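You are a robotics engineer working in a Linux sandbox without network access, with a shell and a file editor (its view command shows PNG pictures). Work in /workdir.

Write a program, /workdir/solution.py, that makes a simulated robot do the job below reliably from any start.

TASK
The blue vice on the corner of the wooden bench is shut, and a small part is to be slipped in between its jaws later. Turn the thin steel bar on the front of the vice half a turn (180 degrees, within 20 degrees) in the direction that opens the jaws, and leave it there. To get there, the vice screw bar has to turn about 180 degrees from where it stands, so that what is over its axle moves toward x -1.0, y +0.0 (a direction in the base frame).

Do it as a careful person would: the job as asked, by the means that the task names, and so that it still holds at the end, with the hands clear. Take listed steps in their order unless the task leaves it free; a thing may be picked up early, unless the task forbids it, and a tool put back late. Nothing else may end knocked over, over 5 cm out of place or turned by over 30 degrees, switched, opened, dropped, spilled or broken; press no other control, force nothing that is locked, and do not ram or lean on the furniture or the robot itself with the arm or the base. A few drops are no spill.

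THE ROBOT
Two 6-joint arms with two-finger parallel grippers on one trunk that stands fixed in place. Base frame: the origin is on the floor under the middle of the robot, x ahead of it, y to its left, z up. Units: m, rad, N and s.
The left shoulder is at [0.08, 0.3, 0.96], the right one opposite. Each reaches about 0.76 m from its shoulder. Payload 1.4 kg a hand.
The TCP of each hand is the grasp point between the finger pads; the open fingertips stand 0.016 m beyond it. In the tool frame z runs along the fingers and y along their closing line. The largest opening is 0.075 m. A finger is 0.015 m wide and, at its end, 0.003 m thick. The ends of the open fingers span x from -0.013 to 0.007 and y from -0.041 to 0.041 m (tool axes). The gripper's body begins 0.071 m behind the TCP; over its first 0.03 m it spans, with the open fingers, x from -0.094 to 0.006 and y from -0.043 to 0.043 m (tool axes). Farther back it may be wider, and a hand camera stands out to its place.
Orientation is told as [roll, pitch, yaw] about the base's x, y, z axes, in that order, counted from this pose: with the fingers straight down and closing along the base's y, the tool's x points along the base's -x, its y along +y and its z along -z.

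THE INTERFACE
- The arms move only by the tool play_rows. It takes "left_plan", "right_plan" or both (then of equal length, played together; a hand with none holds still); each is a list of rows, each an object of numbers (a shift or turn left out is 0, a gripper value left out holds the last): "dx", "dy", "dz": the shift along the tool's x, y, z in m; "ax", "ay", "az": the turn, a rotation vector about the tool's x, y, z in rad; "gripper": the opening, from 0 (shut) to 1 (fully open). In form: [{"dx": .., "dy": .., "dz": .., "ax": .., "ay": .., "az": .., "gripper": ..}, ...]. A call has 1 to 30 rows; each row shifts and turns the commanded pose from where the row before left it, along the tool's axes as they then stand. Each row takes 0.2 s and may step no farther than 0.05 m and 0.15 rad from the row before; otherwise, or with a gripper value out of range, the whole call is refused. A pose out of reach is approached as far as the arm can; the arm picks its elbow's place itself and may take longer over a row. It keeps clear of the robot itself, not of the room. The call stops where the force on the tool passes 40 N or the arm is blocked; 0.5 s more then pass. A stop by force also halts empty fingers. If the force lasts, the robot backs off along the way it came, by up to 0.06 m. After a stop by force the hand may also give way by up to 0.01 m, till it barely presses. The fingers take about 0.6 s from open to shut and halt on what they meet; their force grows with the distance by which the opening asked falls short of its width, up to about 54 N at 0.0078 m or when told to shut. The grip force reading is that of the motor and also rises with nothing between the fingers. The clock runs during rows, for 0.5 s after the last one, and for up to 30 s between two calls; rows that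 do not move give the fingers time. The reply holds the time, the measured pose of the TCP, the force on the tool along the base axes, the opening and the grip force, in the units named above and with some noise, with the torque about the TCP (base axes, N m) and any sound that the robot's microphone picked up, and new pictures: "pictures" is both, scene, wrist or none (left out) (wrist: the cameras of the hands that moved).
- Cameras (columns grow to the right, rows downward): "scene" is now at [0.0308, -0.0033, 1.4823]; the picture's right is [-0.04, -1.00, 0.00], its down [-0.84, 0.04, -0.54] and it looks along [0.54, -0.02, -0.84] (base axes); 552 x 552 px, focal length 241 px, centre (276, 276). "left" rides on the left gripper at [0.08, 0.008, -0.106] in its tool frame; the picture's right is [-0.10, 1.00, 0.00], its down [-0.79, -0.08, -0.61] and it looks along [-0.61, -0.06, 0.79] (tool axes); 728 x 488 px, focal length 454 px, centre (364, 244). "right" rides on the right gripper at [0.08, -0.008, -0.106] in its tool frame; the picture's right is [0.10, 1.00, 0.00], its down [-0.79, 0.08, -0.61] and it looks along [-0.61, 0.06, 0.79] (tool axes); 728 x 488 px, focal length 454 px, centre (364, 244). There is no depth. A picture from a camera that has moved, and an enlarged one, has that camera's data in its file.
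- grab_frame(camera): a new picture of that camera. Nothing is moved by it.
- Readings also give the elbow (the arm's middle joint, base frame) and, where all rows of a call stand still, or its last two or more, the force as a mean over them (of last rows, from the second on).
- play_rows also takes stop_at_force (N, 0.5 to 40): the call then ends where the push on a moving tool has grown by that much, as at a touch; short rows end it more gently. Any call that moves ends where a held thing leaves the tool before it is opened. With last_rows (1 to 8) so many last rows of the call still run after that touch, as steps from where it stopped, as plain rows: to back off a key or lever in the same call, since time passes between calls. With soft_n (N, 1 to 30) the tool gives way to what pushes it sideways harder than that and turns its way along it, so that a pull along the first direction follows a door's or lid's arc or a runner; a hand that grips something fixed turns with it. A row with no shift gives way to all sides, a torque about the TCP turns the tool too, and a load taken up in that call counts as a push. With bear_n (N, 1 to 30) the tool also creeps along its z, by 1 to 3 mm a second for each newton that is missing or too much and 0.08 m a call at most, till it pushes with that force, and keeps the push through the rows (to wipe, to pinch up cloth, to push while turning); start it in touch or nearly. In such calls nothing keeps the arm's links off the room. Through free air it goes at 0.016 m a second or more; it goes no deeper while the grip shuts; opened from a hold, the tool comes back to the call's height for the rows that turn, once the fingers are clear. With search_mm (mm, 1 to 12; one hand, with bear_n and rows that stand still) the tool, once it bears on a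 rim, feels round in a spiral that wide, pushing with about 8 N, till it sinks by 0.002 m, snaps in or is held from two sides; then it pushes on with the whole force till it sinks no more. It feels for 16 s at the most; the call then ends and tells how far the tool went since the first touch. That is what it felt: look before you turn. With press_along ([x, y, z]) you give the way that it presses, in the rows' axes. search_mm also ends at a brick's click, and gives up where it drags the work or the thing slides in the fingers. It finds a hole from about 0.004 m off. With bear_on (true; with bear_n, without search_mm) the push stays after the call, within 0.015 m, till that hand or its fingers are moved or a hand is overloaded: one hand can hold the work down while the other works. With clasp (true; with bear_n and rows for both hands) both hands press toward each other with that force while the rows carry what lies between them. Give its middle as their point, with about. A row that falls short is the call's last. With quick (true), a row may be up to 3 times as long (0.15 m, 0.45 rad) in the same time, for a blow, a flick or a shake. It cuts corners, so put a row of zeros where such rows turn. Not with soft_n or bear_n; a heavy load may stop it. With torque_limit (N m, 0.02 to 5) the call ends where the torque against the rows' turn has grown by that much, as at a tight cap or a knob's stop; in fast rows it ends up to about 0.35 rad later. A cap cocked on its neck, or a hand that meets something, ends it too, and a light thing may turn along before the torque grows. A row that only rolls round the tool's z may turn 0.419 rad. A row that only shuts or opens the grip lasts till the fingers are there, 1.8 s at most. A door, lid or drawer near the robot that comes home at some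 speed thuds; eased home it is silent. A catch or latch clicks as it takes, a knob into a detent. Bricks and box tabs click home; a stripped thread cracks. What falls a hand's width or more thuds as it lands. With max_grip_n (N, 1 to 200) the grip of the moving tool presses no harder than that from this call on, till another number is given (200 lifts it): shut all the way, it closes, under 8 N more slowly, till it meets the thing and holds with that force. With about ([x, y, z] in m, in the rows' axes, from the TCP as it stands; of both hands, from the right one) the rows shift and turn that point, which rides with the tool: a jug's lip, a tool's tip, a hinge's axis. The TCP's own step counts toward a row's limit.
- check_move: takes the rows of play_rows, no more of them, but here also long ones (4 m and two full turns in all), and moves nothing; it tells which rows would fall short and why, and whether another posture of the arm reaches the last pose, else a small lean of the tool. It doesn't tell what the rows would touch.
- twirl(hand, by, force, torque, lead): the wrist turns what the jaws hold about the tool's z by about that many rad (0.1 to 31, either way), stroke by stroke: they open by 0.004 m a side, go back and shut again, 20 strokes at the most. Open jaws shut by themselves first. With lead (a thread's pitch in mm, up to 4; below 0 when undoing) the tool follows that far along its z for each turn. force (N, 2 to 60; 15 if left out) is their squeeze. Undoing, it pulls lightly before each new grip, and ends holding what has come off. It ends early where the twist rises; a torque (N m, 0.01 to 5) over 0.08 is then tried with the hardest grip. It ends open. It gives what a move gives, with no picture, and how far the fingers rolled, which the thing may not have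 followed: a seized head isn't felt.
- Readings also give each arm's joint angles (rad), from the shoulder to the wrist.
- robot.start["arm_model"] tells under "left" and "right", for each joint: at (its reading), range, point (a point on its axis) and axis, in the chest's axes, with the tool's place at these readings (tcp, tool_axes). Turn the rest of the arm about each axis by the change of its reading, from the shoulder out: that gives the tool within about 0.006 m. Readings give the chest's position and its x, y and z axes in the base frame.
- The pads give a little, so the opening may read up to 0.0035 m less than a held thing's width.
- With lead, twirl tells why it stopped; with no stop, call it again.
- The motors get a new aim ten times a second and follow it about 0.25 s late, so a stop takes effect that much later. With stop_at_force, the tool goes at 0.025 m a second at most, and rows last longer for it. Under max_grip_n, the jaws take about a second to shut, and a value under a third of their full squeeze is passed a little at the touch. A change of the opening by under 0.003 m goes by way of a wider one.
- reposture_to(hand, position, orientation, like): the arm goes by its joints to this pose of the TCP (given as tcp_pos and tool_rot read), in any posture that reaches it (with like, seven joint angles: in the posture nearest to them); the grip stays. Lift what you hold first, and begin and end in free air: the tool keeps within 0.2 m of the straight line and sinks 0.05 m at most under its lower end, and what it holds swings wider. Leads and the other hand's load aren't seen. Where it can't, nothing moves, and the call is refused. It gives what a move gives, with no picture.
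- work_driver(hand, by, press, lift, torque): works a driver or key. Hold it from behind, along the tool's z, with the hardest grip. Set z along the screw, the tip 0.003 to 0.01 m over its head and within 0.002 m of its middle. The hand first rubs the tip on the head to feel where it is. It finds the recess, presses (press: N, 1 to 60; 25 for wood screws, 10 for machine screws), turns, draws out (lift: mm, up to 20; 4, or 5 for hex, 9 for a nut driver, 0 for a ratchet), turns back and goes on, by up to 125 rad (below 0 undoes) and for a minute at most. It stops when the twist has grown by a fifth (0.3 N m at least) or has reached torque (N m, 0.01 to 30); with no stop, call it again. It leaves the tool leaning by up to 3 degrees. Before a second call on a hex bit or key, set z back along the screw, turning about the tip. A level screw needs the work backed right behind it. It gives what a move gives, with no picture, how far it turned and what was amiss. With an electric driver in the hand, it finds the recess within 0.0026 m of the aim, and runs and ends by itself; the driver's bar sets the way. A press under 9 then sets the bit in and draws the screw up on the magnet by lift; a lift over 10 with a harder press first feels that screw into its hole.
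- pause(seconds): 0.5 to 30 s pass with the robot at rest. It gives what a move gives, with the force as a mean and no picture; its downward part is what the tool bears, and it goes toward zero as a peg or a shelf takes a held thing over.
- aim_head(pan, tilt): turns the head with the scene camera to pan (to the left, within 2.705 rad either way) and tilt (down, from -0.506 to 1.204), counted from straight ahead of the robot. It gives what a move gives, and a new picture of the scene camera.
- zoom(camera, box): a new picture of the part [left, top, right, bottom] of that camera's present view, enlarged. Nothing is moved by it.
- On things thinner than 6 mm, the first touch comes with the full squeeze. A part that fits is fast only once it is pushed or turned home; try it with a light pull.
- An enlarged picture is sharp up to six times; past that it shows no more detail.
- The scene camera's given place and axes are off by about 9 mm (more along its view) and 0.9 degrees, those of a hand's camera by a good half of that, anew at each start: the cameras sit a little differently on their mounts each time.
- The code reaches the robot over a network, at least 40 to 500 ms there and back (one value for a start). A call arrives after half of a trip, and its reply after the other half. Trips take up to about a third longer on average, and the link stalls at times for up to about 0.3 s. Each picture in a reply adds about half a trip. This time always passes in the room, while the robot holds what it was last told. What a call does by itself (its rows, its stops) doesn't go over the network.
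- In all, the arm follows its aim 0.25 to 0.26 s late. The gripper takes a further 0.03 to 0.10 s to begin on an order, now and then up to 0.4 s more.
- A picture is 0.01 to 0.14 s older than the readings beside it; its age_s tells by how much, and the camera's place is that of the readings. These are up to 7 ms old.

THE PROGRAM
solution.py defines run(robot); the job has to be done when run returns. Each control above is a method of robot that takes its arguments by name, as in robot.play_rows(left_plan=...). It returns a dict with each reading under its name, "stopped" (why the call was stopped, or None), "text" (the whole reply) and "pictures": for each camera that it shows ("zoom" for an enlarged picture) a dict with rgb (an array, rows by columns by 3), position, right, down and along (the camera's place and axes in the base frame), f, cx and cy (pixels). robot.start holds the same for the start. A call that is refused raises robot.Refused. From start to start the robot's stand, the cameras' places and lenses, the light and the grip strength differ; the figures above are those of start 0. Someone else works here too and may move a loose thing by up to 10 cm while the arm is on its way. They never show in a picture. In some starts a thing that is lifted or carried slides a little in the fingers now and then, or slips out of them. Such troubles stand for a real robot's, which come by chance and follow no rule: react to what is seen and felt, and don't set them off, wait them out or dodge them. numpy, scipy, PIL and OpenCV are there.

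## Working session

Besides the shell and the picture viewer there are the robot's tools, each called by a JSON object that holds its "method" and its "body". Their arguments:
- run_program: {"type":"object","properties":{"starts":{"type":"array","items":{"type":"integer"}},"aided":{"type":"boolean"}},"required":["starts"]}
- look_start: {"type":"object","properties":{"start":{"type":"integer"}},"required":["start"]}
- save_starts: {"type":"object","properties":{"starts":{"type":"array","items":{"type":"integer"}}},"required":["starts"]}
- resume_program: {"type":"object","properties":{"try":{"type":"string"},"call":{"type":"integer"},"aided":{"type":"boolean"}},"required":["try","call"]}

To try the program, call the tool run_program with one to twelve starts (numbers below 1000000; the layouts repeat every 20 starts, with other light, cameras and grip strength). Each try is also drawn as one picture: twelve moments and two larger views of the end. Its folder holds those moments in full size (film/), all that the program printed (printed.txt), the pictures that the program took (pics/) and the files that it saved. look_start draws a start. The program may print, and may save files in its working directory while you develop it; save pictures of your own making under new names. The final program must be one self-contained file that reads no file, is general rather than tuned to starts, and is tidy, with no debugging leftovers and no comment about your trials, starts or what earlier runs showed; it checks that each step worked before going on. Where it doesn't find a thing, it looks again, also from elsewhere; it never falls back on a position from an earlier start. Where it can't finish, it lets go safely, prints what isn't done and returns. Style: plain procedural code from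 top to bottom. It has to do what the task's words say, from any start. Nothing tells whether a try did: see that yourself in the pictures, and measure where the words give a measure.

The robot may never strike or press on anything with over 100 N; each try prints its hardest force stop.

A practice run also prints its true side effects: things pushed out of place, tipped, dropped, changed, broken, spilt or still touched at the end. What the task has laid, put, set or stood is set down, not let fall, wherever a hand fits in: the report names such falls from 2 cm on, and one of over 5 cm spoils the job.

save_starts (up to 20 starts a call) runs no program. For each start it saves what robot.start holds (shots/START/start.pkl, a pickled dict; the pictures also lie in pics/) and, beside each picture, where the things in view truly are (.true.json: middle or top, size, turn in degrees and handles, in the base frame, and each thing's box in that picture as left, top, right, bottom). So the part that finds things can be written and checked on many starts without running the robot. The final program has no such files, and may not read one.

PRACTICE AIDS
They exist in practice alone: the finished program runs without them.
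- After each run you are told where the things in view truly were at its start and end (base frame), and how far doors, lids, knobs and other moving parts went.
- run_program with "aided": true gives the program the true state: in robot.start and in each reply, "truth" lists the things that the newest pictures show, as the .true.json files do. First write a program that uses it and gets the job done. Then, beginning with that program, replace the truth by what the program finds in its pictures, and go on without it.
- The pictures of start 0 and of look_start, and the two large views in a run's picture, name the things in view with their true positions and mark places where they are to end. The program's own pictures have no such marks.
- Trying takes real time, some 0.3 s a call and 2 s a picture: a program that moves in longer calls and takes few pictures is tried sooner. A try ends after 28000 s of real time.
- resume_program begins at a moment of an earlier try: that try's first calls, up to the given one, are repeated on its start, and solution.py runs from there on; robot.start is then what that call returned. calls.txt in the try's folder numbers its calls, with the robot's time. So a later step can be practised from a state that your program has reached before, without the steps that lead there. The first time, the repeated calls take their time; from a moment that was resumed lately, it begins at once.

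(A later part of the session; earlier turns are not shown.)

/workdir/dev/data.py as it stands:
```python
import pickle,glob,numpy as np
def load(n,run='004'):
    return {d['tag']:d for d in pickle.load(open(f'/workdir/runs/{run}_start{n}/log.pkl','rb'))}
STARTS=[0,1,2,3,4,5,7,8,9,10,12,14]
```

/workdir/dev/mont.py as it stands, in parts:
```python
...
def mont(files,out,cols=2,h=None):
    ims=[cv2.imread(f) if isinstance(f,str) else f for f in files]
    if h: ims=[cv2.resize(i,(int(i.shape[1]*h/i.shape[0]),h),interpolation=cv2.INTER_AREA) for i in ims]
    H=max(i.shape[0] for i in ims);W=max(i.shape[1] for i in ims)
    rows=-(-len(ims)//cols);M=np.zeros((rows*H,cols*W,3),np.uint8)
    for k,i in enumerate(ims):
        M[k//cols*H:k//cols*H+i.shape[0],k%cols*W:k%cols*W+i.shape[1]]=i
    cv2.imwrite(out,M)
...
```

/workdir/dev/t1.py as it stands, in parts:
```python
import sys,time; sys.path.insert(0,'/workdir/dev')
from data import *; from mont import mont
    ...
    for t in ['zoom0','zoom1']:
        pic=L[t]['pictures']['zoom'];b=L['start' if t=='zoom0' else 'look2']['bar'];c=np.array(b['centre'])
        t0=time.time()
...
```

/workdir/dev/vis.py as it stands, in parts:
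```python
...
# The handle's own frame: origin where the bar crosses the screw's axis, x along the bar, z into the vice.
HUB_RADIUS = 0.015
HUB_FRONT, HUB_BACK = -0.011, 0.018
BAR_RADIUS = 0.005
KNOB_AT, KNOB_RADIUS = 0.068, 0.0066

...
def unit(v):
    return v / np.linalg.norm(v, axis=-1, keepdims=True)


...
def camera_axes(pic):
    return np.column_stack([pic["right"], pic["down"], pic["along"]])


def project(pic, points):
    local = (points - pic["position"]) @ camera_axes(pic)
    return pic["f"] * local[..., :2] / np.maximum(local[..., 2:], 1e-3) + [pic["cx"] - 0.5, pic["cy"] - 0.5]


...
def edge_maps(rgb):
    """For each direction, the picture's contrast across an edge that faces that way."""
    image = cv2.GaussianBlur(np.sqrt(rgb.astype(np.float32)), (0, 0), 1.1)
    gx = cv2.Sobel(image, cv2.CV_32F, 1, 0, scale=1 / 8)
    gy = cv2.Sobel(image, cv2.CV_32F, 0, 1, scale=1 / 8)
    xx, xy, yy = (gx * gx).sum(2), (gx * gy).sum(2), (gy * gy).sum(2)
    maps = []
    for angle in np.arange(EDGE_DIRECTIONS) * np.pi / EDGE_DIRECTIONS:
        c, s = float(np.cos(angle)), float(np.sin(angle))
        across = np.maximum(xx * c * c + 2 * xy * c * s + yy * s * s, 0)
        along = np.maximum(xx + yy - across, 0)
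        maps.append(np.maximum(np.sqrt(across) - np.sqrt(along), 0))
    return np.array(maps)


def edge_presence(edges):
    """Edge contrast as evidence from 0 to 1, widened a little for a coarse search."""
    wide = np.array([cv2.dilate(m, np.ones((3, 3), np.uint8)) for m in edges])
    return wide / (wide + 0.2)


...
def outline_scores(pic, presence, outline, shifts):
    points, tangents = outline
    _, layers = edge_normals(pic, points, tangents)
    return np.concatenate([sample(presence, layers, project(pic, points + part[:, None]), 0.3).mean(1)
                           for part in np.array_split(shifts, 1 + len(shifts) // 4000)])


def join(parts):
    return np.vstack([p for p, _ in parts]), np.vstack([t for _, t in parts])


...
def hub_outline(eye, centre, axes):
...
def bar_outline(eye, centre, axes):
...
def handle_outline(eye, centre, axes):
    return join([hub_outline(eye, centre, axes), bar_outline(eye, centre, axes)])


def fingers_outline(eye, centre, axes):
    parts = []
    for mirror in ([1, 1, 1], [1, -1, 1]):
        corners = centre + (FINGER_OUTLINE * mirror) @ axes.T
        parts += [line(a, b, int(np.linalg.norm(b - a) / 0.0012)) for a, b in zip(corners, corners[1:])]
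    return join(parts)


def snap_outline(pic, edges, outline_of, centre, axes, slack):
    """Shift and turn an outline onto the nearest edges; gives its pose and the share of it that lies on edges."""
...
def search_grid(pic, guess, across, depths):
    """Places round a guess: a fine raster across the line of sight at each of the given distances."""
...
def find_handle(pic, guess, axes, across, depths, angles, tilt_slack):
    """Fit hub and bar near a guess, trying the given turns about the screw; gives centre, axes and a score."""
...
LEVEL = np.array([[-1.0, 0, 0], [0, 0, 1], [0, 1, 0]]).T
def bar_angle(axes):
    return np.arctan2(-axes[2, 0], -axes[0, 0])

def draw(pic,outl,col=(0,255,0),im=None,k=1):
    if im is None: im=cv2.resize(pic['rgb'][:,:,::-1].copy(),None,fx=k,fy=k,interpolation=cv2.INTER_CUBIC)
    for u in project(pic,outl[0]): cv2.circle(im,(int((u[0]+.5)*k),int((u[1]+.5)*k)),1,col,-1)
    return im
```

View /workdir/m.png

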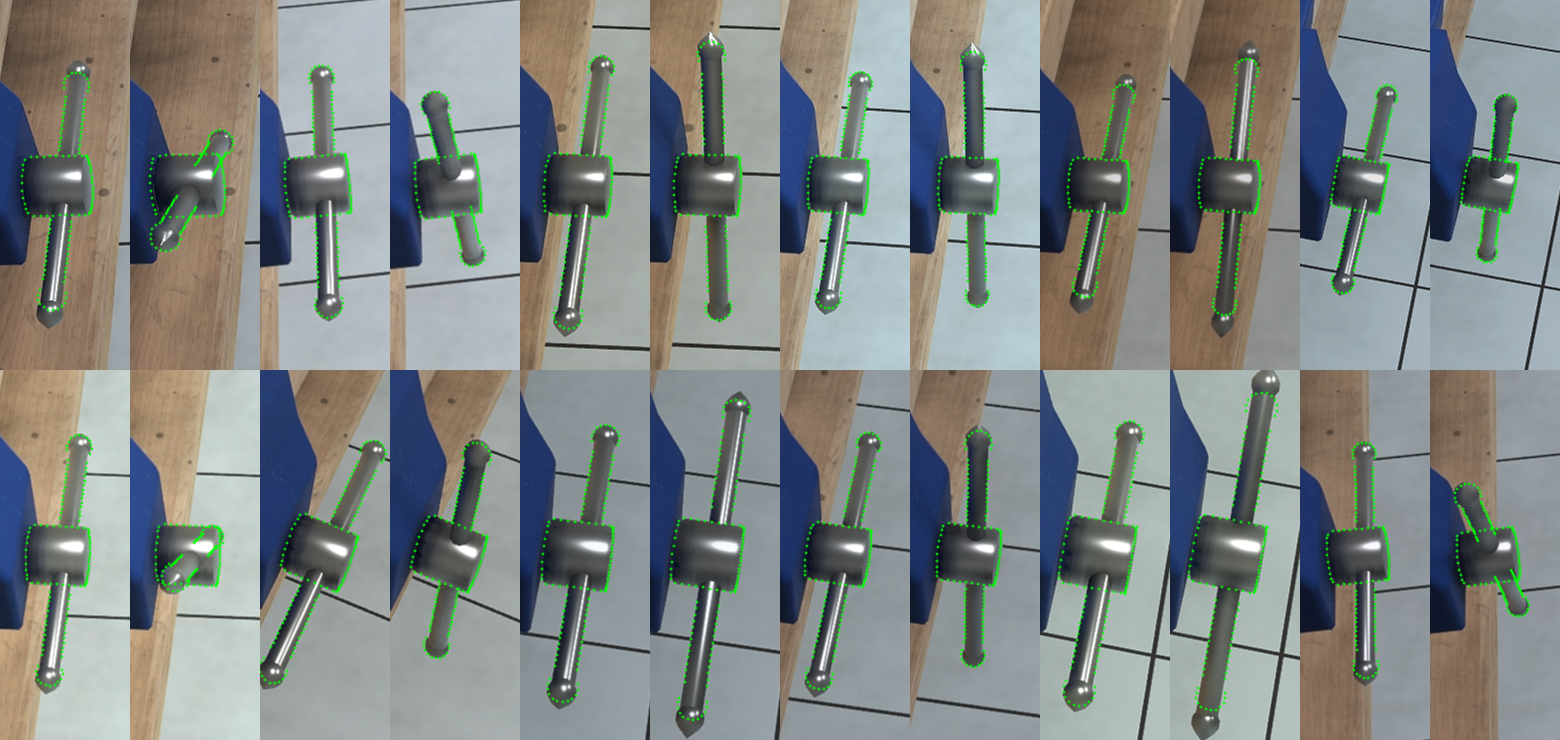

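```bash
cd /workdir; cat > dev/t2.py <<'EOF'
import sys,time; sys.path.insert(0,'/workdir/dev')
from data import *; import vis
from vis import *
np.set_printoptions(precision=2,suppress=True,linewidth=170)
vis.KNOB_AT=0.074; vis.HUB_RADIUS=0.0147
items=[]
for n in STARTS:
    L=load(n)
    for t in ['zoom0','zoom1']:
        pic=L[t]['pictures']['zoom'];b=L['start' if t=='zoom0' else 'look2']['bar'];c=np.array(b['centre'])
        ce,ax,sc=find_handle(pic,c,LEVEL,0.04,[np.linalg.norm(c-pic['position'])+d for d in (-0.01,0,0.01)],np.radians(b['now']+np.array([-1,0,1])),0.01)
        items.append((pic,edge_maps(pic['rgb']).astype(np.float16),ce,ax,c,b['now']))
def ev():
    o=[]
    for pic,e,ce,ax,c,now in items:
        ce,ax,sc=snap_outline(pic,e.astype(np.float32),handle_outline,ce,ax,[0.01,0.01,0.3])
        o.append([1000*(np.linalg.norm(ce-pic['position'])-np.linalg.norm(c-pic['position'])),(np.degrees(bar_angle(ax))-now+90)%180-90,sc*100])
    o=np.array(o);return np.r_[o.mean(0),o[::2,1].mean(),o.std(0)]
for name,vals in [('KNOB_AT',[0.072,0.073,0.074,0.075,0.076]),('KNOB_RADIUS',[0.006,0.0065,0.007,0.0075]),('HUB_RADIUS',[0.0143,0.0147,0.015]),('BAR_RADIUS',[0.0044,0.0047,0.005]),('HUB_FRONT',[-0.009,-0.010,-0.011,-0.012]),('HUB_BACK',[0.015,0.016,0.017,0.018])]:
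    res=[]
    for v in vals:
        setattr(vis,name,v);res.append(ev());print(name,v,res[-1])
    setattr(vis,name,vals[int(np.argmax([r[2] for r in res]))])
EOF
python3 dev/t2.py
```

```text
KNOB_AT 0.072 [12.65  1.07 79.26  3.62 13.81  3.5   5.69]
KNOB_AT 0.073 [13.26  0.87 79.71  2.84 12.98  2.77  5.35]
KNOB_AT 0.074 [14.77  0.63 80.44  2.06 12.4   2.16  5.  ]
KNOB_AT 0.075 [16.31  0.48 80.78  1.34 12.71  1.42  5.22]
KNOB_AT 0.076 [17.85  0.33 81.11  0.65 12.41  1.02  4.98]
KNOB_RADIUS 0.006 [11.89  0.34 80.83  0.77 12.14  1.07  4.97]
KNOB_RADIUS 0.0065 [17.61  0.35 81.28  0.73 12.59  1.04  5.09]
KNOB_RADIUS 0.007 [19.61  0.17 77.46  0.21 12.74  0.99  4.8 ]
KNOB_RADIUS 0.0075 [19.9   0.01 73.93 -0.54 12.89  1.32  4.18]
HUB_RADIUS 0.0143 [11.62  0.11 80.2   0.05 12.18  0.97  4.93]
HUB_RADIUS 0.0147 [17.61  0.35 81.28  0.73 12.59  1.04  5.09]
HUB_RADIUS 0.015 [22.19  0.51 81.34  1.21 12.65  1.33  4.9 ]
BAR_RADIUS 0.0044 [10.93  0.13 76.87 -0.2  12.81  1.28  6.77]
BAR_RADIUS 0.0047 [15.15  0.28 81.01  0.41 12.2   0.94  4.68]
BAR_RADIUS 0.005 [22.19  0.51 81.34  1.21 12.65  1.33  4.9 ]
HUB_FRONT -0.009 [23.15  0.51 73.19  1.25 12.93  1.27  4.29]
HUB_FRONT -0.01 [22.45  0.47 74.41  1.26 12.56  1.4   4.9 ]
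HUB_FRONT -0.011 [22.19  0.51 81.34  1.21 12.65  1.33  4.9 ]
HUB_FRONT -0.012 [33.78  0.88 79.74  2.43 14.65  2.25  5.51]
HUB_BACK 0.015 [16.93  0.37 79.19  0.69 12.08  1.11  4.94]
HUB_BACK 0.016 [19.54  0.43 79.74  0.95 12.81  1.18  5.06]
HUB_BACK 0.017 [16.49  0.4  80.9   0.71 12.14  1.14  4.81]
HUB_BACK 0.018 [22.19  0.51 81.34  1.21 12.65  1.33  4.9 ]
```

```bash
cd /workdir; python3 - <<'EOF'
s=open('dev/vis.py').read()
s=s.replace("""    image = cv2.GaussianBlur(np.sqrt(rgb.astype(np.float32)), (0, 0), 1.1)
    gx = cv2.Sobel(image, cv2.CV_32F, 1, 0, scale=1 / 8)
    gy = cv2.Sobel(image, cv2.CV_32F, 0, 1, scale=1 / 8)
""","""    image = cv2.GaussianBlur(rgb.astype(np.float32), (0, 0), 1.1)
    gain = 1 / (16 * np.sqrt(cv2.GaussianBlur(image, (0, 0), 8) + 5))
    gx, gy = gain * cv2.Sobel(image, cv2.CV_32F, 1, 0), gain * cv2.Sobel(image, cv2.CV_32F, 0, 1)
""")
s=s.replace("HUB_RADIUS = 0.015","HUB_RADIUS = 0.0148").replace("BAR_RADIUS = 0.005","BAR_RADIUS = 0.0048").replace("0.068, 0.0066","0.075, 0.0064").replace("-0.011, 0.018","-0.011, 0.017")
open('dev/vis.py','w').write(s)
EOF
cat > dev/t3.py <<'EOF'
import sys,time; sys.path.insert(0,'/workdir/dev')
from data import *; from mont import mont
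from vis import *
np.set_printoptions(precision=1,suppress=True,linewidth=170)
ims=[];D=[]
for n in STARTS:
    L=load(n);o=[];cs=[]
    for t in ['look','near','at','turn','back','look2']:
        pic=L[t]['pictures']['right'];b=L[t]['bar'];c=np.array(b['centre'])
        d=np.linalg.norm(c-pic['position'])
        ce,ax,sc=find_handle(pic,c,LEVEL,0.04,d*np.geomspace(0.8,1.25,11),np.radians(np.arange(-90,90,3)),0.07)
        cs.append(ce)
        o.append(f"{np.round((ce-c)*1000).astype(int)} a{(np.degrees(bar_angle(ax))-b['now']+90)%180-90:.0f} t{np.degrees(ax[0,2]):.0f},{np.degrees(ax[2,2]):.0f} s{sc:.2f}|")
        if n in (1,4,9,14):
            im=draw(pic,handle_outline(pic['position'],ce,ax))
            ims.append(im[:380,180:560])
    D.append(cs[2]-cs[0])
    print(n,*o)
print(np.mean(D,0)*1000,np.std(D,0)*1000)
mont(ims,'/workdir/m.png',6,260)
EOF
python3 dev/t3.py
```

```text
0 [ 7 11  9] a4 t2,3 s0.72| [10 21  7] a4 t-2,0 s0.75| [ 8 18  7] a4 t4,-1 s0.77| [-3 12  9] a4 t0,-0 s0.79| [-2 10 10] a4 t1,1 s0.79| [11 13  9] a4 t3,0 s0.80|
1 [10  3 -3] a-2 t-0,2 s0.75| [13  3 -2] a-2 t-0,-3 s0.74| [12  1 -2] a-2 t-1,-1 s0.71| [2 3 0] a-2 t-1,0 s0.81| [ 2  1 -1] a-2 t-1,0 s0.81| [14  2 -4] a-3 t1,-1 s0.60|
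2 [ 9  9 10] a-1 t1,1 s0.71| [ 8 10 10] a-1 t1,1 s0.73| [10 12 11] a-1 t2,0 s0.75| [-4  6  8] a-1 t0,0 s0.77| [-2  5  7] a-1 t0,-2 s0.77| [10  7  9] a-1 t2,1 s0.76|
3 [7 4 0] a-4 t4,1 s0.72| [7 5 3] a-3 t1,-0 s0.79| [8 7 4] a-4 t1,-0 s0.74| [1 2 0] a-4 t2,-0 s0.77| [ 3  0 -1] a-4 t1,1 s0.74| [ 8  0 -1] a-3 t3,0 s0.75|
4 [-9 13 11] a3 t2,2 s0.76| [-7 19  9] a4 t-3,-1 s0.71| [-11  10   9] a3 t1,2 s0.80| [-11  11   8] a3 t1,2 s0.78| [-9  9  9] a3 t1,4 s0.83| [-10   8  12] a3 t1,1 s0.81|
5 [19  9  1] a-2 t1,2 s0.77| [20 11  2] a-2 t1,-1 s0.78| [19  9  2] a-2 t0,1 s0.73| [ 0 10  9] a-2 t0,0 s0.80| [1 8 8] a-2 t0,0 s0.80| [25 15  1] a-4 t-1,-2 s0.57|
7 [-7  5  9] a-1 t0,2 s0.81| [-7  4 11] a-1 t0,1 s0.79| [-7  4 12] a-1 t0,1 s0.79| [-8  4  5] a-1 t-1,-1 s0.74| [-10   7  11] a-1 t4,-1 s0.79| [-5  2  9] a-1 t1,2 s0.75|
8 [-5  7 11] a-2 t2,2 s0.78| [-5  7 10] a-2 t2,1 s0.78| [-7  4 11] a-2 t1,2 s0.79| [-7  4 10] a-2 t0,2 s0.80| [-5  3 14] a-2 t2,2 s0.79| [-5  1  8] a-2 t3,2 s0.69|
9 [-10   3   4] a2 t1,1 s0.78| [-10   1   4] a2 t1,0 s0.79| [-10  -1   4] a2 t-0,1 s0.75| [-8 -2  5] a2 t-0,2 s0.79| [-6  0  8] a2 t2,2 s0.81| [-11  -5   4] a2 t-0,1 s0.77|
10 [ 2  1 -8] a-2 t1,-1 s0.74| [ 3 -1 -6] a-2 t-0,-1 s0.78| [ 3 -2 -6] a-2 t-1,-0 s0.76| [ 6 -2 -3] a-2 t0,0 s0.77| [ 7 -3 -5] a-2 t-0,2 s0.78| [ 3 -3 -9] a-2 t1,-0 s0.66|
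12 [-5  5 10] a-0 t0,1 s0.74| [ 1 10 12] a-1 t2,-3 s0.75| [-6  0 11] a-0 t-0,2 s0.76| [-7 10 15] a-1 t-1,2 s0.68| [-11  -3   7] a-1 t1,0 s0.74| [-5  0 10] a-0 t1,1 s0.64|
14 [19  1 -4] a-2 t2,1 s0.73| [19  4 -3] a-2 t2,-1 s0.76| [15  0 -2] a-2 t1,1 s0.74| [ 3  1 -2] a-2 t-0,0 s0.80| [ 7  0 -4] a-2 t1,0 s0.81| [22  0 -6] a-3 t1,-2 s0.65|
[-0.3 -0.9  1.1] [1.6 3.4 1.8]
```

View /workdir/m.png

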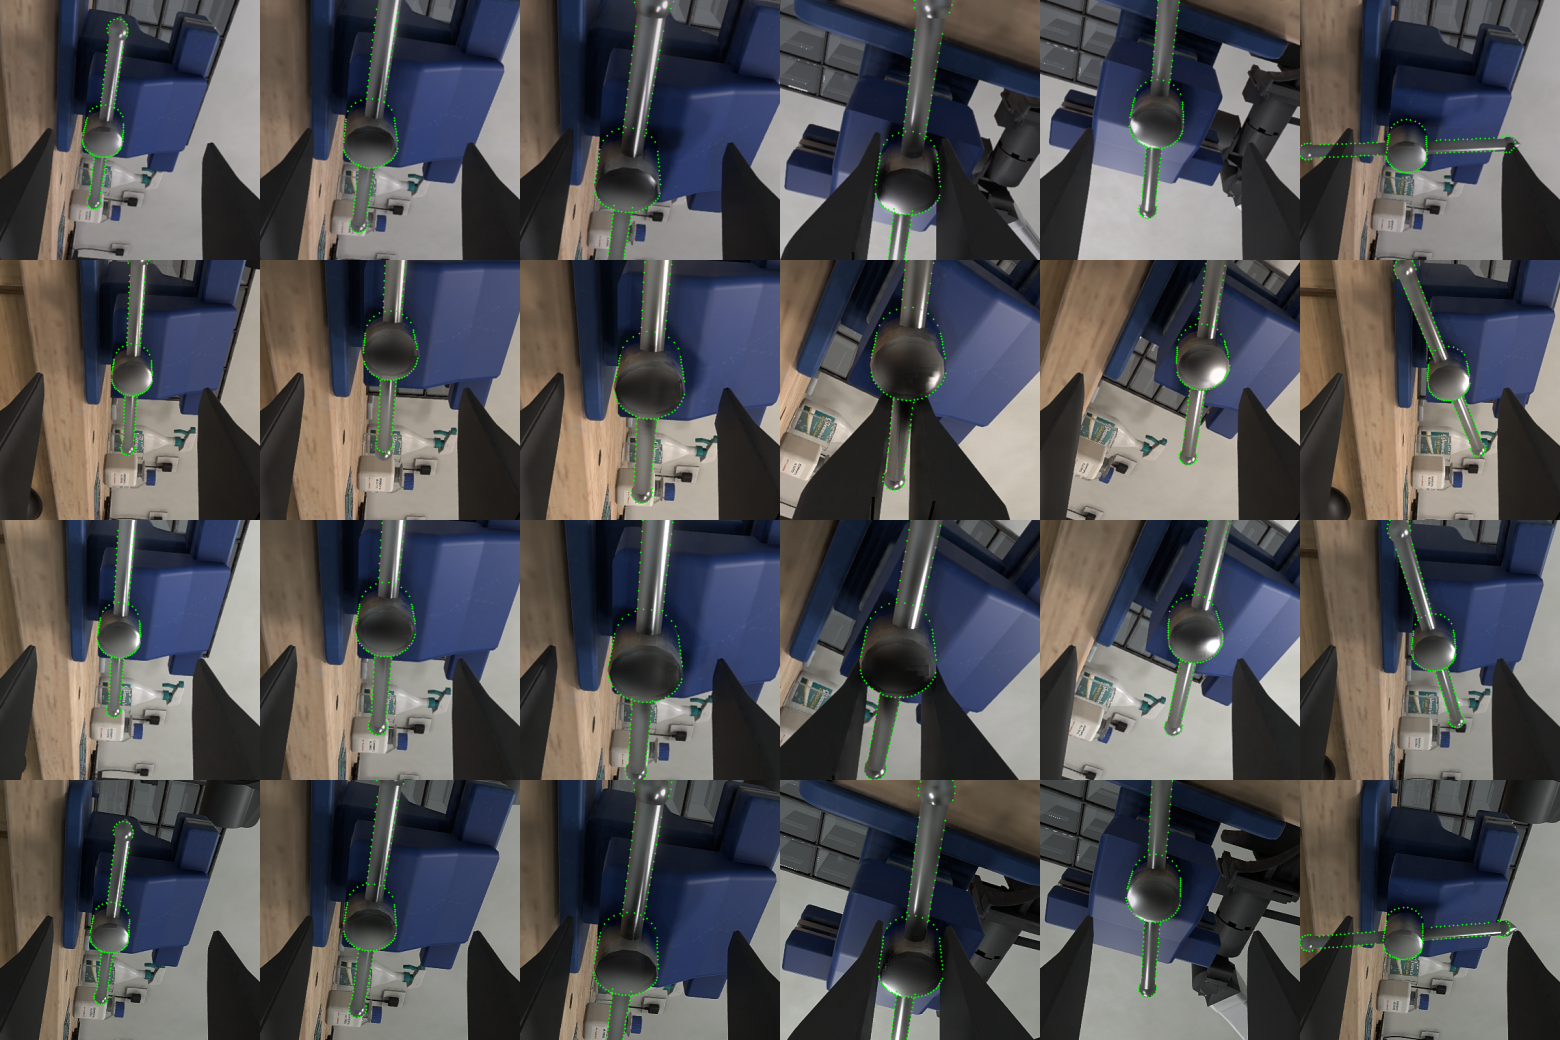

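```bash
cd /workdir; cat > dev/t4.py <<'EOF'
import numpy as np
from scipy.optimize import least_squares
np.set_printoptions(precision=4,suppress=True,linewidth=170)
pos=np.array([0.0795,-0.008,-0.106]);ax=np.array([[0.0975,0.9952,-0.0006],[-0.7868,0.0767,-0.6124],[-0.6094,0.0602,0.7906]]).T
rows=np.array([3,8,15,22,30,45,60,80,100])+.5
tips=[(246.0,182.25),(490,202.9)]
inner=[[6.2,7,7.1,7.7,7.8,6.5,4.9,2.9,-0.1],[-6.2,-7.3,-9.3,-11.5,-13.3,-13.5,-13.4,-14.3,-13.8]]
outer=[[-5.1,-9.2,-14.3,-19.8,-25.8,-37.8,-53.8,-78.3,-102.3],[5.6,8.9,13.9,18.7,24.5,35.2,47.6,68.2,88.8]]
def verts(p):
    return np.array([[p[0],0.0375,-0.006],[p[1],0.0375,0.016],[p[2],0.0375,0.016],[p[3],p[4],0.016],[p[5],p[6],p[7]],[p[8],p[9],p[10]]])
def pr(P,d):
    c=(P-pos-d)@ax;return np.array([364,244])+453.5*c[:,:2]/c[:,2:]
def dist(q,poly):
    b=1e9
    for a,e in zip(poly,poly[1:]):
        t=np.clip((q-a)@(e-a)/((e-a)@(e-a)),0,1);b=min(b,np.linalg.norm(q-a-t*(e-a)))
    return b
p0=np.array([-0.02,-0.005,0.005,0.006,0.040,0.005,0.046,-0.005,0.005,0.058,-0.025,0,0,0])
def f(p):
    r=[]
    for s in (0,1):
        U=pr(verts(p)*[1,2*s-1,1],p[11:14]);t=np.array(tips[s])
        r+=[dist(t+[x,y],U[:3]) for x,y in zip(inner[s],rows)]+[dist(t+[x,y],U[3:]) for x,y in zip(outer[s],rows)]+list(2*((U[2]+U[3])/2-t))
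    return np.r_[r,(p-p0)[:11]/0.02,p[11:]/0.0012]
r=least_squares(f,p0,x_scale=0.001);print(verts(r.x),r.x[11:],np.round(f(r.x)[:40],1))
EOF
python3 dev/t4.py
```

```text
[[-0.0261  0.0375 -0.006 ]
 [-0.0074  0.0375  0.016 ]
 [ 0.0053  0.0375  0.016 ]
 [ 0.0033  0.0409  0.016 ]
 [ 0.0045  0.0445 -0.0114]
 [ 0.0046  0.0527 -0.032 ]] [ 0.     -0.0015 -0.0025] [ 0.   0.5  0.2  0.4  0.   0.3  0.5  0.8  0.2  0.3  0.1  0.3  0.1  0.2  0.2  0.   0.1  0.1  1.2  0.3  0.4  0.   0.1  0.1  0.2  0.2  0.4  0.2  0.5  0.3  0.1  0.1  0.
  0.   0.   0.1  0.   0.1  1.1 -0. ]
```

```bash
cd /workdir; python3 - <<'EOF'
import re
s=open('dev/vis.py').read()
s=re.sub(r"FINGER_OUTLINE = np.array\(.*?\]\]\)","""FINGER_OUTLINE = np.array([[-0.0260, 0.0375, -0.0060], [-0.0074, 0.0375, 0.0160], [0.0050, 0.0375, 0.0160],
                           [0.0045, 0.0405, 0.0160], [0.0045, 0.0445, -0.0114], [0.0046, 0.0527, -0.0320]])""",s,flags=re.S)
s=s.replace("""    return join([hub_outline(eye, centre, axes), bar_outline(eye, centre, axes)])
""","""    points, tangents = join([hub_outline(eye, centre, axes), bar_outline(eye, centre, axes)])
    toward_eye = points[:, None] + np.arange(0.002, 0.05, 0.002)[:, None] * unit(eye - points)[:, None]
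    x, y, z = np.moveaxis((toward_eye - centre) @ axes, 2, 0)
    in_hub = (np.hypot(x, y) < 0.97 * HUB_RADIUS) & (z > HUB_FRONT) & (z < HUB_BACK)
    in_bar = (np.hypot(y, z) < 0.95 * BAR_RADIUS) & (np.abs(x) < KNOB_AT - KNOB_RADIUS)
    shown = ~(in_hub | in_bar).any(1)
    return points[shown], tangents[shown]
""")
s+='''
def find_fingers(pic, position, axes):
    edges = edge_maps(pic["rgb"])
    places = search_grid(pic, position, 0.018, np.linalg.norm(position - pic["position"]) + np.linspace(-0.012, 0.012, 7))
    scores = outline_scores(pic, edge_presence(edges), fingers_outline(None, position, axes), places - position)
    fits = [snap_outline(pic, edges, fingers_outline, places[i], axes, [0.008] * 3) for i in np.argsort(-scores)[:4]]
    return max(fits, key=lambda fit: fit[2])
DOWN=np.diag([-1.,1.,-1.])
def tool_pose(r):
    return np.array(r['right_tcp_pos']), Rotation.from_euler('xyz',r['right_tool_rot']).as_matrix()@DOWN
'''
open('dev/vis.py','w').write(s)
EOF
cat > dev/t5.py <<'EOF'
import sys,time; sys.path.insert(0,'/workdir/dev')
from data import *; import vis
from vis import *
np.set_printoptions(precision=1,suppress=True,linewidth=170)
items=[]
for n in STARTS:
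    L=load(n);o=[];row=[]
    for t in ['start','look','near','at','back']:
        pic=L[t]['pictures']['right'];p,R=tool_pose(L[t])
        ce,ax,sc=find_fingers(pic,p,R)
        m=ax.T@(pic['position']-ce)
        o.append(f"{m*1000} {sc:.2f}")
        if t=='look': mount=(m,ax.T@camera_axes(pic))
    print(n,*o)
    for t in ['look','near','at','shut','turn','back']:
        pic=dict(L[t]['pictures']['right']);p,R=tool_pose(L[t]);pic['position']=p+R@mount[0];pic['right'],pic['down'],pic['along']=(R@mount[1]).T
        row.append((pic,np.array(L[t]['bar']['centre']),L[t]['bar']['now'],p,R))
    items.append(row)
pickle.dump(items,open('/workdir/dev/items.pkl','wb'))
EOF
python3 dev/t5.py
cat > dev/t6.py <<'EOF'
import sys,time,pickle; sys.path.insert(0,'/workdir/dev')
import vis
from vis import *
np.set_printoptions(precision=1,suppress=True,linewidth=170)
items=pickle.load(open('/workdir/dev/items.pkl','rb'))
def ev(slack=0.035,verbose=False):
    E=[];S=[];T=[]
    for row in items:
        e=[];s=[]
        for pic,c,now,p,R in row[:4]:
            d=np.linalg.norm(c-pic['position'])
            ce,ax,sc=find_handle(pic,c,LEVEL,0.025,d*np.geomspace(0.87,1.15,9),np.radians(now+np.arange(-6,7,3)),slack)
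            e.append((ce-c)*1000);s.append(sc);T.append(np.degrees([ax[0,2],ax[2,2]]))
        E.append(e);S.append(s)
        if verbose: print(*e,R.T@(ce-p)*1000)
    E=np.array(E);dy=E[:,:,1]-np.median(E[:,:,1],1)[:,None]
    return f"mean {E.mean((0,1))} dy {dy.mean(0)} sd {dy.std(0)} max {np.abs(dy).max():.1f} sc {np.mean(S):.3f} tilt {np.mean(T,0)}"
if __name__=='__main__':
    print(ev(verbose=True))
    for name,vals in [('HUB_RADIUS',[0.0144,0.0146]),('BAR_RADIUS',[0.0046,0.005]),('HUB_FRONT',[-0.010,-0.012]),('HUB_BACK',[0.016,0.018])]:
        old=getattr(vis,name)
        for v in vals: setattr(vis,name,v);print(name,v,ev())
        setattr(vis,name,old)
EOF
python3 dev/t6.py
```

```text
0 [  80.4  -10.2 -107.7] 0.86 [  80.3   -9.9 -107.8] 0.91 [  80.3  -10.2 -107.9] 0.94 [  80.2  -10.2 -108. ] 0.92 [  80.2  -10.  -108.4] 0.86
1 [  81.5  -10.  -112.2] 0.94 [  81.5  -10.  -112.1] 0.91 [  81.6  -10.2 -112.2] 0.93 [  81.6  -10.2 -112.3] 0.90 [  81.6  -10.5 -112.4] 0.87
2 [  81.1  -14.4 -109.5] 0.95 [  81.   -14.1 -109.6] 0.95 [  81.1  -14.  -109.6] 0.95 [  81.1  -14.1 -109.4] 0.91 [  81.3  -14.3 -109.6] 0.92
3 [  75.8  -10.4 -105.7] 0.94 [  75.7  -10.4 -105.8] 0.94 [  75.7  -10.4 -105.8] 0.94 [  75.7  -10.3 -105.8] 0.91 [  76.1  -10.4 -105.6] 0.88
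4 [  73.9   -6.6 -111.7] 0.89 [  73.7   -6.4 -111.9] 0.91 [  73.5   -6.3 -112. ] 0.94 [  73.6   -6.4 -112.1] 0.90 [  73.6   -6.1 -112. ] 0.93
5 [  85.9  -11.3 -114.2] 0.95 [  85.9  -11.2 -114.2] 0.94 [  86.1  -11.4 -114.4] 0.92 [  86.   -11.2 -114.3] 0.90 [  86.1  -11.3 -114.1] 0.85
7 [  77.2  -10.4 -110.5] 0.93 [  77.1  -10.5 -110.7] 0.95 [  77.1  -10.5 -110.7] 0.95 [  77.1  -10.3 -110.6] 0.94 [  77.5  -10.1 -111. ] 0.91
8 [  76.9   -6.6 -111.1] 0.92 [  77.    -6.7 -111.1] 0.92 [  77.    -6.6 -111.1] 0.93 [  77.    -6.5 -111. ] 0.92 [  77.4   -6.2 -111.5] 0.83
9 [  77.5   -4.1 -107.5] 0.93 [  77.3   -3.7 -107.9] 0.93 [  77.2   -3.6 -107.8] 0.93 [  77.2   -3.7 -107.9] 0.93 [  77.7   -3.9 -108.2] 0.93
10 [  74.9   -3.7 -108.8] 0.92 [  74.7   -3.5 -108.8] 0.94 [  74.9   -3.4 -108.8] 0.94 [  75.    -3.2 -108.9] 0.92 [  75.3   -3.3 -109.2] 0.91
12 [  74.3  -15.1 -110.9] 0.92 [  74.2  -15.1 -111. ] 0.94 [  74.4  -14.9 -111.1] 0.93 [  74.6  -15.  -111.2] 0.88 [  74.7  -15.1 -111.3] 0.89
14 [  80.9  -11.6 -105.2] 0.93 [  80.7  -11.6 -105.3] 0.93 [  80.8  -11.6 -105.3] 0.94 [  81.   -11.7 -105.4] 0.89 [  80.8  -11.7 -105.3] 0.94
[ 3.6 12.8  6.1] [ 5.8 20.6  4.3] [ 0.7 13.1  4.5] [ 0.6 13.7  4.4] [-0.2  0.1 20.2]
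[ 6.6 -0.3 -5.7] [10.8 -0.6 -3.9] [10.3 -3.  -3.4] [11.  -2.4 -2.8] [-11.9   0.2   4.9]
[3.8 6.5 2.8] [3.4 7.5 3.2] [6.1 9.7 4. ] [4.2 7.9 4.2] [-5.   0.1 14. ]
[ 9.7  6.3 -2.2] [8.8 6.5 1.7] [8.2 5.3 2.3] [8.1 5.1 2.5] [-7.7  0.1 11.8]
[-7.1  7.8 13. ] [-4. 13. 11.] [-8.2  4.3 10.8] [-9.4  4.2 10.7] [18.8 -0.2  9.5]
[ 6.9  1.7 -3.7] [ 9.5  2.1 -2.2] [ 7.4 -1.6 -2.1] [11.6  2.9 -1.5] [-12.2   0.1   9.4]
[-6.6  1.   8.7] [-4.4  2.7 10.4] [-6.  -0.5 10.8] [-5.2  0.3 11. ] [5.6 0.3 6.9]
[-5.   4.5 12.1] [-2.6  6.1 11.7] [-6.1  0.9 12.6] [-6.   0.9 12.3] [5.8 0.3 6.1]
[-10.3   1.4   8.1] [-7.4  2.4  8.2] [-9.4 -2.8  8.8] [-5.1  2.2  8.5] [ 5.2 -0.3  8.5]
[ 2.5  0.1 -3.1] [ 4.2 -2.  -0.8] [ 5.4 -3.  -0.4] [ 5.1 -3.  -0. ] [-4.7  0.1  4.6]
[-2.1  1.1  3.2] [4.3 6.1 5.1] [-0.7 -3.4  4.9] [-1.  -3.   5.1] [ 2.9 -0.1  3.9]
[14.6  5.7 -7.5] [15.5  7.8 -6.2] [12.2  3.6 -5.3] [14.   5.4 -4.8] [-14.5   0.2  12.6]
mean [2.3 3.7 3.6] dy [ 0.7  2.6 -1.5 -0.5] sd [1.1 2.7 1.6 0.9] max 7.3 sc 0.776 tilt [0.2 0.2]
HUB_RADIUS 0.0144 mean [2.  2.6 3.5] dy [-0.7  1.7 -1.  -0.3] sd [2.4 2.2 1.4 1.5] max 7.2 sc 0.761 tilt [-0.2 -0.3]
HUB_RADIUS 0.0146 mean [2.1 3.1 3.6] dy [ 0.   1.4 -0.9  0.3] sd [1.5 2.7 1.8 1.7] max 6.6 sc 0.770 tilt [ 0.1 -0. ]
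BAR_RADIUS 0.0046 mean [1.6 2.7 3.4] dy [ 0.4  0.3 -0.5 -0.4] sd [1.  1.  1.2 1.5] max 4.7 sc 0.774 tilt [0.1 0.3]
BAR_RADIUS 0.005 mean [3.5 5.2 3.7] dy [ 0.8  3.6 -0.9 -0.3] sd [2.2 4.6 1.5 1.6] max 13.2 sc 0.766 tilt [0.6 0. ]
HUB_FRONT -0.01 mean [2.6 3.1 3.6] dy [ 0.3  2.2 -1.5 -0.3] sd [1.6 2.5 1.5 1.2] max 7.0 sc 0.778 tilt [-0.2  0.1]
HUB_FRONT -0.012 mean [2.1 4.3 3.6] dy [ 1.   1.5 -1.5 -0.2] sd [0.9 2.7 1.1 1.1] max 7.6 sc 0.775 tilt [0.7 0.3]
HUB_BACK 0.016 mean [2.1 3.5 3.6] dy [ 0.9  2.7 -1.  -0.6] sd [1.  2.8 0.9 0.8] max 7.8 sc 0.780 tilt [0.1 0.3]
HUB_BACK 0.018 mean [2.2 3.6 3.6] dy [ 0.8  1.4 -0.7 -0.5] sd [1.6 2.5 1.8 1.3] max 6.7 sc 0.772 tilt [0.3 0.2]
```

```bash
cd /workdir; cat > solution.py <<'EOF'
"""Open the blue vice by half a turn of its bar.

The head camera finds the vice and its handle. The right hand lines up on the handle with its own
camera, grips it in the middle, where the bar runs through the screw's hub, and rolls about the screw.
The bar's angle is measured in pictures before, during and after the turn.
"""
import cv2
import numpy as np
from scipy.spatial.transform import Rotation

# The screw lies along the base's y. Angles count about -y, so that what is over the axle moves toward -x.
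TURN_WANTED = np.pi
TURN_AIM = np.radians(2.5)
TURN_GOOD = np.radians(8)
TURN_PART = np.radians(47)

# Tool axes (columns) with the fingers along the screw and closing upright, across a level bar: roll 0.
FACING_VICE = np.array([[-1.0, 0.0, 0.0], [0.0, 0.0, 1.0], [0.0, 1.0, 0.0]]).T
FINGERS_DOWN = np.diag([-1.0, 1.0, -1.0])
ROLL_RANGE = np.radians([-15, 195])

# Places of the TCP, counted from the handle's middle (base axes).
VIEWPOINTS = np.array([[-0.045, -0.09, 0.0], [-0.075, -0.10, 0.025], [-0.02, -0.10, -0.025]])
BEFORE_HUB = np.array([0.0, -0.05, 0.0])
ON_HUB = np.array([0.0, -0.005, 0.0])
HEAD_POSES = [(0.2, 0.9), (0.6, 0.8), (-0.2, 0.8), (0.2, 0.5)]

# The handle's shape. Its frame: origin where the bar crosses the screw, x along the bar, z into the vice.
HUB_RADIUS, HUB_FRONT, HUB_BACK = 0.0147, -0.011, 0.0165
BAR_RADIUS = 0.0046
KNOB_AT, KNOB_RADIUS = 0.0745, 0.0064
# Spots on the blue front jaw, behind and over the hub, from the handle's middle (base axes).
JAW_SPOTS = np.array([[x, 0.022, z] for x in (-0.012, 0.0, 0.012) for z in (0.026, 0.034)])

# Outline of the open finger on the tool's +y side as the hand's camera sees it (tool frame).
FINGER_OUTLINE = np.array([[-0.0260, 0.0375, -0.0060], [-0.0074, 0.0375, 0.0160], [0.0050, 0.0375, 0.0160],
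                           [0.0045, 0.0405, 0.0160], [0.0045, 0.0445, -0.0114], [0.0046, 0.0527, -0.0320]])

EDGE_DIRECTIONS = 12
GOOD_FIT = 0.52


# ---------------------------------------------------------------- geometry

def unit(v):
    return v / np.linalg.norm(v, axis=-1, keepdims=True)


def turn_matrix(rotvec):
    return Rotation.from_rotvec(rotvec).as_matrix()


def rolled(angle):
    return FACING_VICE @ turn_matrix([0.0, 0.0, -angle])


def roll_of(axes, near, period):
    """The turn of a frame about the screw; of the angles a period apart, the one nearest to a given one."""
    angle = np.arctan2(-axes[2, 0], -axes[0, 0])
    return near + (angle - near + period / 2) % period - period / 2


def tool_pose(reply):
    axes = Rotation.from_euler("xyz", reply["right_tool_rot"]).as_matrix() @ FINGERS_DOWN
    return np.array(reply["right_tcp_pos"]), axes


def hand_roll(reply):
    return roll_of(tool_pose(reply)[1], ROLL_RANGE.mean(), 2 * np.pi)


def camera_axes(pic):
    return np.column_stack([pic["right"], pic["down"], pic["along"]])


def project(pic, points):
    local = (points - pic["position"]) @ camera_axes(pic)
    return pic["f"] * local[..., :2] / np.maximum(local[..., 2:], 1e-3) + [pic["cx"] - 0.5, pic["cy"] - 0.5]


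def pixel_rays(pic, pixels):
    flat = (pixels - np.array([pic["cx"] - 0.5, pic["cy"] - 0.5])) / pic["f"]
    return unit(np.concatenate([flat, np.ones_like(flat[..., :1])], axis=-1) @ camera_axes(pic).T)


# ---------------------------------------------------------------- outlines: points with their tangents

def join(parts):
    return np.vstack([points for points, _ in parts]), np.vstack([tangents for _, tangents in parts])


def line(start, end, count):
    steps = (np.arange(count)[:, None] + 0.5) / count
    return start + steps * (end - start), np.tile(unit(end - start), (count, 1))


def arc(centre, middle, side, radius, half_angle, count):
    angles = ((np.arange(count)[:, None] + 0.5) / count * 2 - 1) * half_angle
    return (centre + radius * (np.cos(angles) * middle + np.sin(angles) * side),
            np.cos(angles) * side - np.sin(angles) * middle)


def cylinder_sides(eye, start, end, radius, count):
    axis = unit(end - start)
    toward = eye - start - (eye - start) @ axis * axis
    lean = min(radius / np.linalg.norm(toward), 1.0)
    side = np.cross(axis, unit(toward)) * np.sqrt(1 - lean ** 2)
    rims = [radius * (lean * unit(toward) + sign * side) for sign in (-1, 1)]
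    return [line(start + rim, end + rim, count) for rim in rims]


def hub_outline(eye, centre, axes):
    axis = axes[:, 2]
    toward = unit(eye - centre - (eye - centre) @ axis * axis)
    side = np.cross(axis, toward)
    front, back = centre + HUB_FRONT * axis, centre + HUB_BACK * axis
    return join(cylinder_sides(eye, front, back, HUB_RADIUS, 9)
                + [arc(front, -toward, side, HUB_RADIUS, 1.5, 26), arc(back, toward, side, HUB_RADIUS, 1.2, 10)])


def bar_outline(eye, centre, axes):
    parts = []
    for way in (axes[:, 0], -axes[:, 0]):
        knob = centre + KNOB_AT * way
        side = unit(np.cross(way, eye - knob))
        parts += cylinder_sides(eye, centre + 1.4 * HUB_RADIUS * way, knob - 1.2 * KNOB_RADIUS * way, BAR_RADIUS, 14)
        parts.append(arc(knob, unit(np.cross(eye - knob, side)), side, KNOB_RADIUS, 2.1, 12))
    return join(parts)


def handle_outline(eye, centre, axes):
    """Hub and bar together, without what the one hides of the other."""
    points, tangents = join([hub_outline(eye, centre, axes), bar_outline(eye, centre, axes)])
    sight_lines = points[:, None] + np.arange(0.002, 0.05, 0.002)[:, None] * unit(eye - points)[:, None]
    x, y, z = np.moveaxis((sight_lines - centre) @ axes, 2, 0)
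    in_hub = (np.hypot(x, y) < 0.97 * HUB_RADIUS) & (z > HUB_FRONT) & (z < HUB_BACK)
    in_bar = (np.hypot(y, z) < 0.95 * BAR_RADIUS) & (np.abs(x) < KNOB_AT - KNOB_RADIUS)
    shown = ~(in_hub | in_bar).any(axis=1)
    return points[shown], tangents[shown]


def fingers_outline(_eye, centre, axes):
    parts = []
    for mirror in ([1, 1, 1], [1, -1, 1]):
        corners = centre + (FINGER_OUTLINE * mirror) @ axes.T
        parts += [line(a, b, int(np.linalg.norm(b - a) / 0.0012)) for a, b in zip(corners, corners[1:])]
    return join(parts)


# ---------------------------------------------------------------- fitting outlines to a picture

def blue_mask(rgb):
    red, green, blue = np.moveaxis(cv2.GaussianBlur(rgb.astype(np.float32), (0, 0), 0.8), 2, 0)
    return ((blue > 1.45 * red + 6) & (blue > 1.2 * green + 3)).astype(np.uint8)


def edge_maps(rgb):
    """One layer for each direction: the picture's contrast across edges that face that way."""
    image = cv2.GaussianBlur(rgb.astype(np.float32), (0, 0), 1.1)
    gain = 1 / (16 * np.sqrt(cv2.GaussianBlur(image, (0, 0), 8) + 5))
    gx, gy = gain * cv2.Sobel(image, cv2.CV_32F, 1, 0), gain * cv2.Sobel(image, cv2.CV_32F, 0, 1)
    xx, xy, yy = (gx * gx).sum(axis=2), (gx * gy).sum(axis=2), (gy * gy).sum(axis=2)
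    layers = []
    for angle in np.arange(EDGE_DIRECTIONS) * np.pi / EDGE_DIRECTIONS:
        c, s = float(np.cos(angle)), float(np.sin(angle))
        across = np.maximum(xx * c * c + 2 * xy * c * s + yy * s * s, 0)
        along = np.maximum(xx + yy - across, 0)
        layers.append(np.maximum(np.sqrt(across) - np.sqrt(along), 0))
    return np.array(layers)


def edge_evidence(edges):
    """Edge contrast brought to between 0 and 1 and widened a little, for a coarse search."""
    wide = np.array([cv2.dilate(layer, np.ones((3, 3), np.uint8)) for layer in edges])
    return wide / (wide + 0.2)


def sample(maps, layers, pixels, outside):
    col, row = np.rint(pixels[..., 0]).astype(int), np.rint(pixels[..., 1]).astype(int)
    inside = (col >= 0) & (col < maps.shape[2]) & (row >= 0) & (row < maps.shape[1])
    return np.where(inside, maps[layers, row * inside, col * inside], outside)


def edge_normals(pic, points, tangents):
    along = project(pic, points + 1e-4 * tangents) - project(pic, points)
    angles = np.arctan2(-along[:, 0], along[:, 1])
    layers = np.rint(angles / np.pi * EDGE_DIRECTIONS).astype(int) % EDGE_DIRECTIONS
    return np.column_stack([np.cos(angles), np.sin(angles)]), layers


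def search_grid(pic, guess, across, depth_share):
    """Places round a guess: a fine raster across the line of sight, at distances some 3 % apart."""
    distance = np.linalg.norm(guess - pic["position"])
    sight = unit(guess - pic["position"])
    first = unit(np.cross(sight, pic["down"]))
    steps = np.arange(-across / distance, across / distance, 3.5 / pic["f"])
    depths = distance * np.exp(np.arange(-depth_share, depth_share + 0.001, 0.03))
    a, b, depth = (grid.reshape(-1, 1) for grid in np.meshgrid(steps, steps, depths))
    return pic["position"] + depth * unit(sight + a * first + b * np.cross(sight, first))


def outline_scores(pic, evidence, outline, shifts):
    points, tangents = outline
    _, layers = edge_normals(pic, points, tangents)
    return np.concatenate([sample(evidence, layers, project(pic, points + part[:, None]), 0.3).mean(axis=1)
                           for part in np.array_split(shifts, 1 + len(shifts) // 4000)])


def snap_outline(pic, edges, outline_of, centre, axes, slack):
    """Shift an outline onto the nearest edges, and turn it by up to about slack round each of its axes.

    Gives its centre, its axes and the share of it that then lies on edges.
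    """
    stiffness = np.r_[np.full(3, 1 / 0.01 ** 2), 4 / np.square(slack)]
    turned = np.zeros(3)
    for reach in (6, 5, 4, 3, 3, 2, 2):
        points, tangents = outline_of(pic["position"], centre, axes)
        pixels = project(pic, points)
        normals, layers = edge_normals(pic, points, tangents)

        offsets = np.arange(-reach - 1, reach + 2)
        profile = sample(edges, layers[:, None], pixels[:, None] + offsets[:, None] * normals[:, None], np.nan)
        seen = np.isfinite(profile).all(axis=1)
        profile = np.nan_to_num(profile)
        before, middle, after = profile[:, :-2], profile[:, 1:-1], profile[:, 2:]
        peaks = middle / (middle + 0.1) * ((middle >= before) & (middle >= after))
        best = np.argmax(peaks * np.exp(-0.5 * (offsets[1:-1] / reach) ** 2), axis=1)
        pick = np.arange(len(points)), best
        bend = np.minimum(before[pick] - 2 * middle[pick] + after[pick], -1e-6)
        miss = offsets[1:-1][best] + np.clip(0.5 * (before[pick] - after[pick]) / bend, -0.5, 0.5)
        clarity = seen * peaks[pick]

        weight = clarity / (1 + (2 * miss / reach) ** 2)
        motions = list(np.eye(3)) + [np.cross(axis, points - centre) for axis in axes.T]
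        slopes = np.column_stack([((project(pic, points + 1e-5 * motion) - pixels) * normals).sum(axis=1) / 1e-5
                                  for motion in motions])
        step = np.linalg.solve(slopes.T @ (weight[:, None] * slopes) + np.diag(stiffness),
                               slopes.T @ (weight * miss) - stiffness * np.r_[0, 0, 0, turned])
        centre, axes, turned = centre + step[:3], axes @ turn_matrix(step[3:]), turned + step[3:]
    return centre, axes, clarity[np.abs(miss) < 1.6].sum() / max(seen.sum(), 0.75 * len(seen))


def find_handle(pic, guess, angle_guess, across, depth_share):
    """The handle's middle and its bar's angle (the one nearest to the guess), or None."""
    eye = pic["position"]
    edges = edge_maps(pic["rgb"])
    evidence = edge_evidence(edges)

    places = search_grid(pic, guess, across, depth_share)
    on_jaw = sample(blue_mask(pic["rgb"])[None], 0, project(pic, places[:, None] + JAW_SPOTS), 0).mean(axis=1)
    hub_scores = outline_scores(pic, evidence, hub_outline(eye, guess, FACING_VICE), places - guess) + 0.3 * on_jaw
    likely = np.argsort(-hub_scores)[:1500]
    places, hub_scores = places[likely], hub_scores[likely]

    turns = [rolled(angle) for angle in angle_guess + np.radians(np.arange(-90, 90, 3))]
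    bar_scores = np.array([outline_scores(pic, evidence, bar_outline(eye, guess, turn), places - guess)
                           for turn in turns])
    ranking = np.argsort(-(hub_scores + 1.2 * bar_scores), axis=None)[:20]
    fits = [snap_outline(pic, edges, handle_outline, places[place], turns[turn], [0.035, 0.035, 0.3])
            for turn, place in zip(*np.unravel_index(ranking, bar_scores.shape))]
    centre, axes, share = max(fits, key=lambda fit: fit[2])
    return (centre, roll_of(axes, angle_guess, np.pi)) if share >= GOOD_FIT else None


def find_camera_mount(reply):
    """The hand camera's place and axes in the tool frame, from where it sees the open fingers, or None."""
    pic = reply["pictures"]["right"]
    tcp, axes = tool_pose(reply)
    edges = edge_maps(pic["rgb"])
    places = search_grid(pic, tcp, 0.02, 0.09)
    scores = outline_scores(pic, edge_evidence(edges), fingers_outline(pic["position"], tcp, axes), places - tcp)
    fits = [snap_outline(pic, edges, fingers_outline, places[index], axes, [0.008, 0.008, 0.008])
            for index in np.argsort(-scores)[:4]]
    tcp, axes, share = max(fits, key=lambda fit: fit[2])
    return (axes.T @ (pic["position"] - tcp), axes.T @ camera_axes(pic)) if share >= 0.7 else None


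def hand_picture(reply, mount):
    """The hand camera's picture with the camera put where it sits against the fingers."""
    tcp, axes = tool_pose(reply)
    right, down, along = (axes @ mount[1]).T
    return dict(reply["pictures"]["right"], position=tcp + axes @ mount[0], right=right, down=down, along=along)


def blue_fronts(pic):
    """For the largest blue patches in a picture, the pixel at their end toward -y, where a handle would be."""
    mask = cv2.morphologyEx(blue_mask(pic["rgb"]), cv2.MORPH_CLOSE, np.ones((5, 5), np.uint8))
    _, labels, stats, _ = cv2.connectedComponentsWithStats(mask)
    areas = stats[1:, cv2.CC_STAT_AREA]
    fronts = []
    for index in np.argsort(-areas)[:3]:
        if areas[index] >= 150:
            pixels = np.argwhere(labels == index + 1)[:, ::-1]
            rays = pixel_rays(pic, pixels)
            sideways = np.arctan2(rays[:, 1], -rays[:, 2])
            fronts.append(pixels[sideways < np.percentile(sideways, 0.5) + 2.5 / pic["f"]].mean(axis=0))
    return fronts


# ---------------------------------------------------------------- moving the right hand

def move_hand(robot, reply, position, axes, roll, **options):
    """Take the hand in a straight line from where the reply has it to a place and axes that lie at this roll."""
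    start, start_axes = tool_pose(reply)
    start_roll = hand_roll(reply)
    start_lean = rolled(start_roll).T @ start_axes
    lean = Rotation.from_matrix(start_lean.T @ rolled(roll).T @ axes).as_rotvec()
    distance = np.linalg.norm(position - start)
    turn = abs(roll - start_roll) + np.linalg.norm(lean)
    count = int(np.clip(np.ceil(max(distance / 0.02, turn / 0.125)), 2, 28))
    frames = [rolled(start_roll + share * (roll - start_roll)) @ start_lean @ turn_matrix(share * lean)
              for share in np.linspace(0, 1, count + 1)]
    rows = []
    for frame, following in zip(frames, frames[1:]):
        step = np.r_[frame.T @ (position - start) / count, Rotation.from_matrix(frame.T @ following).as_rotvec()]
        rows.append(dict(zip(("dx", "dy", "dz", "ax", "ay", "az"), step.tolist())))
    return robot.play_rows(right_plan=rows + [{}], **options)
EOF
echo
```

```text
(no output)
```

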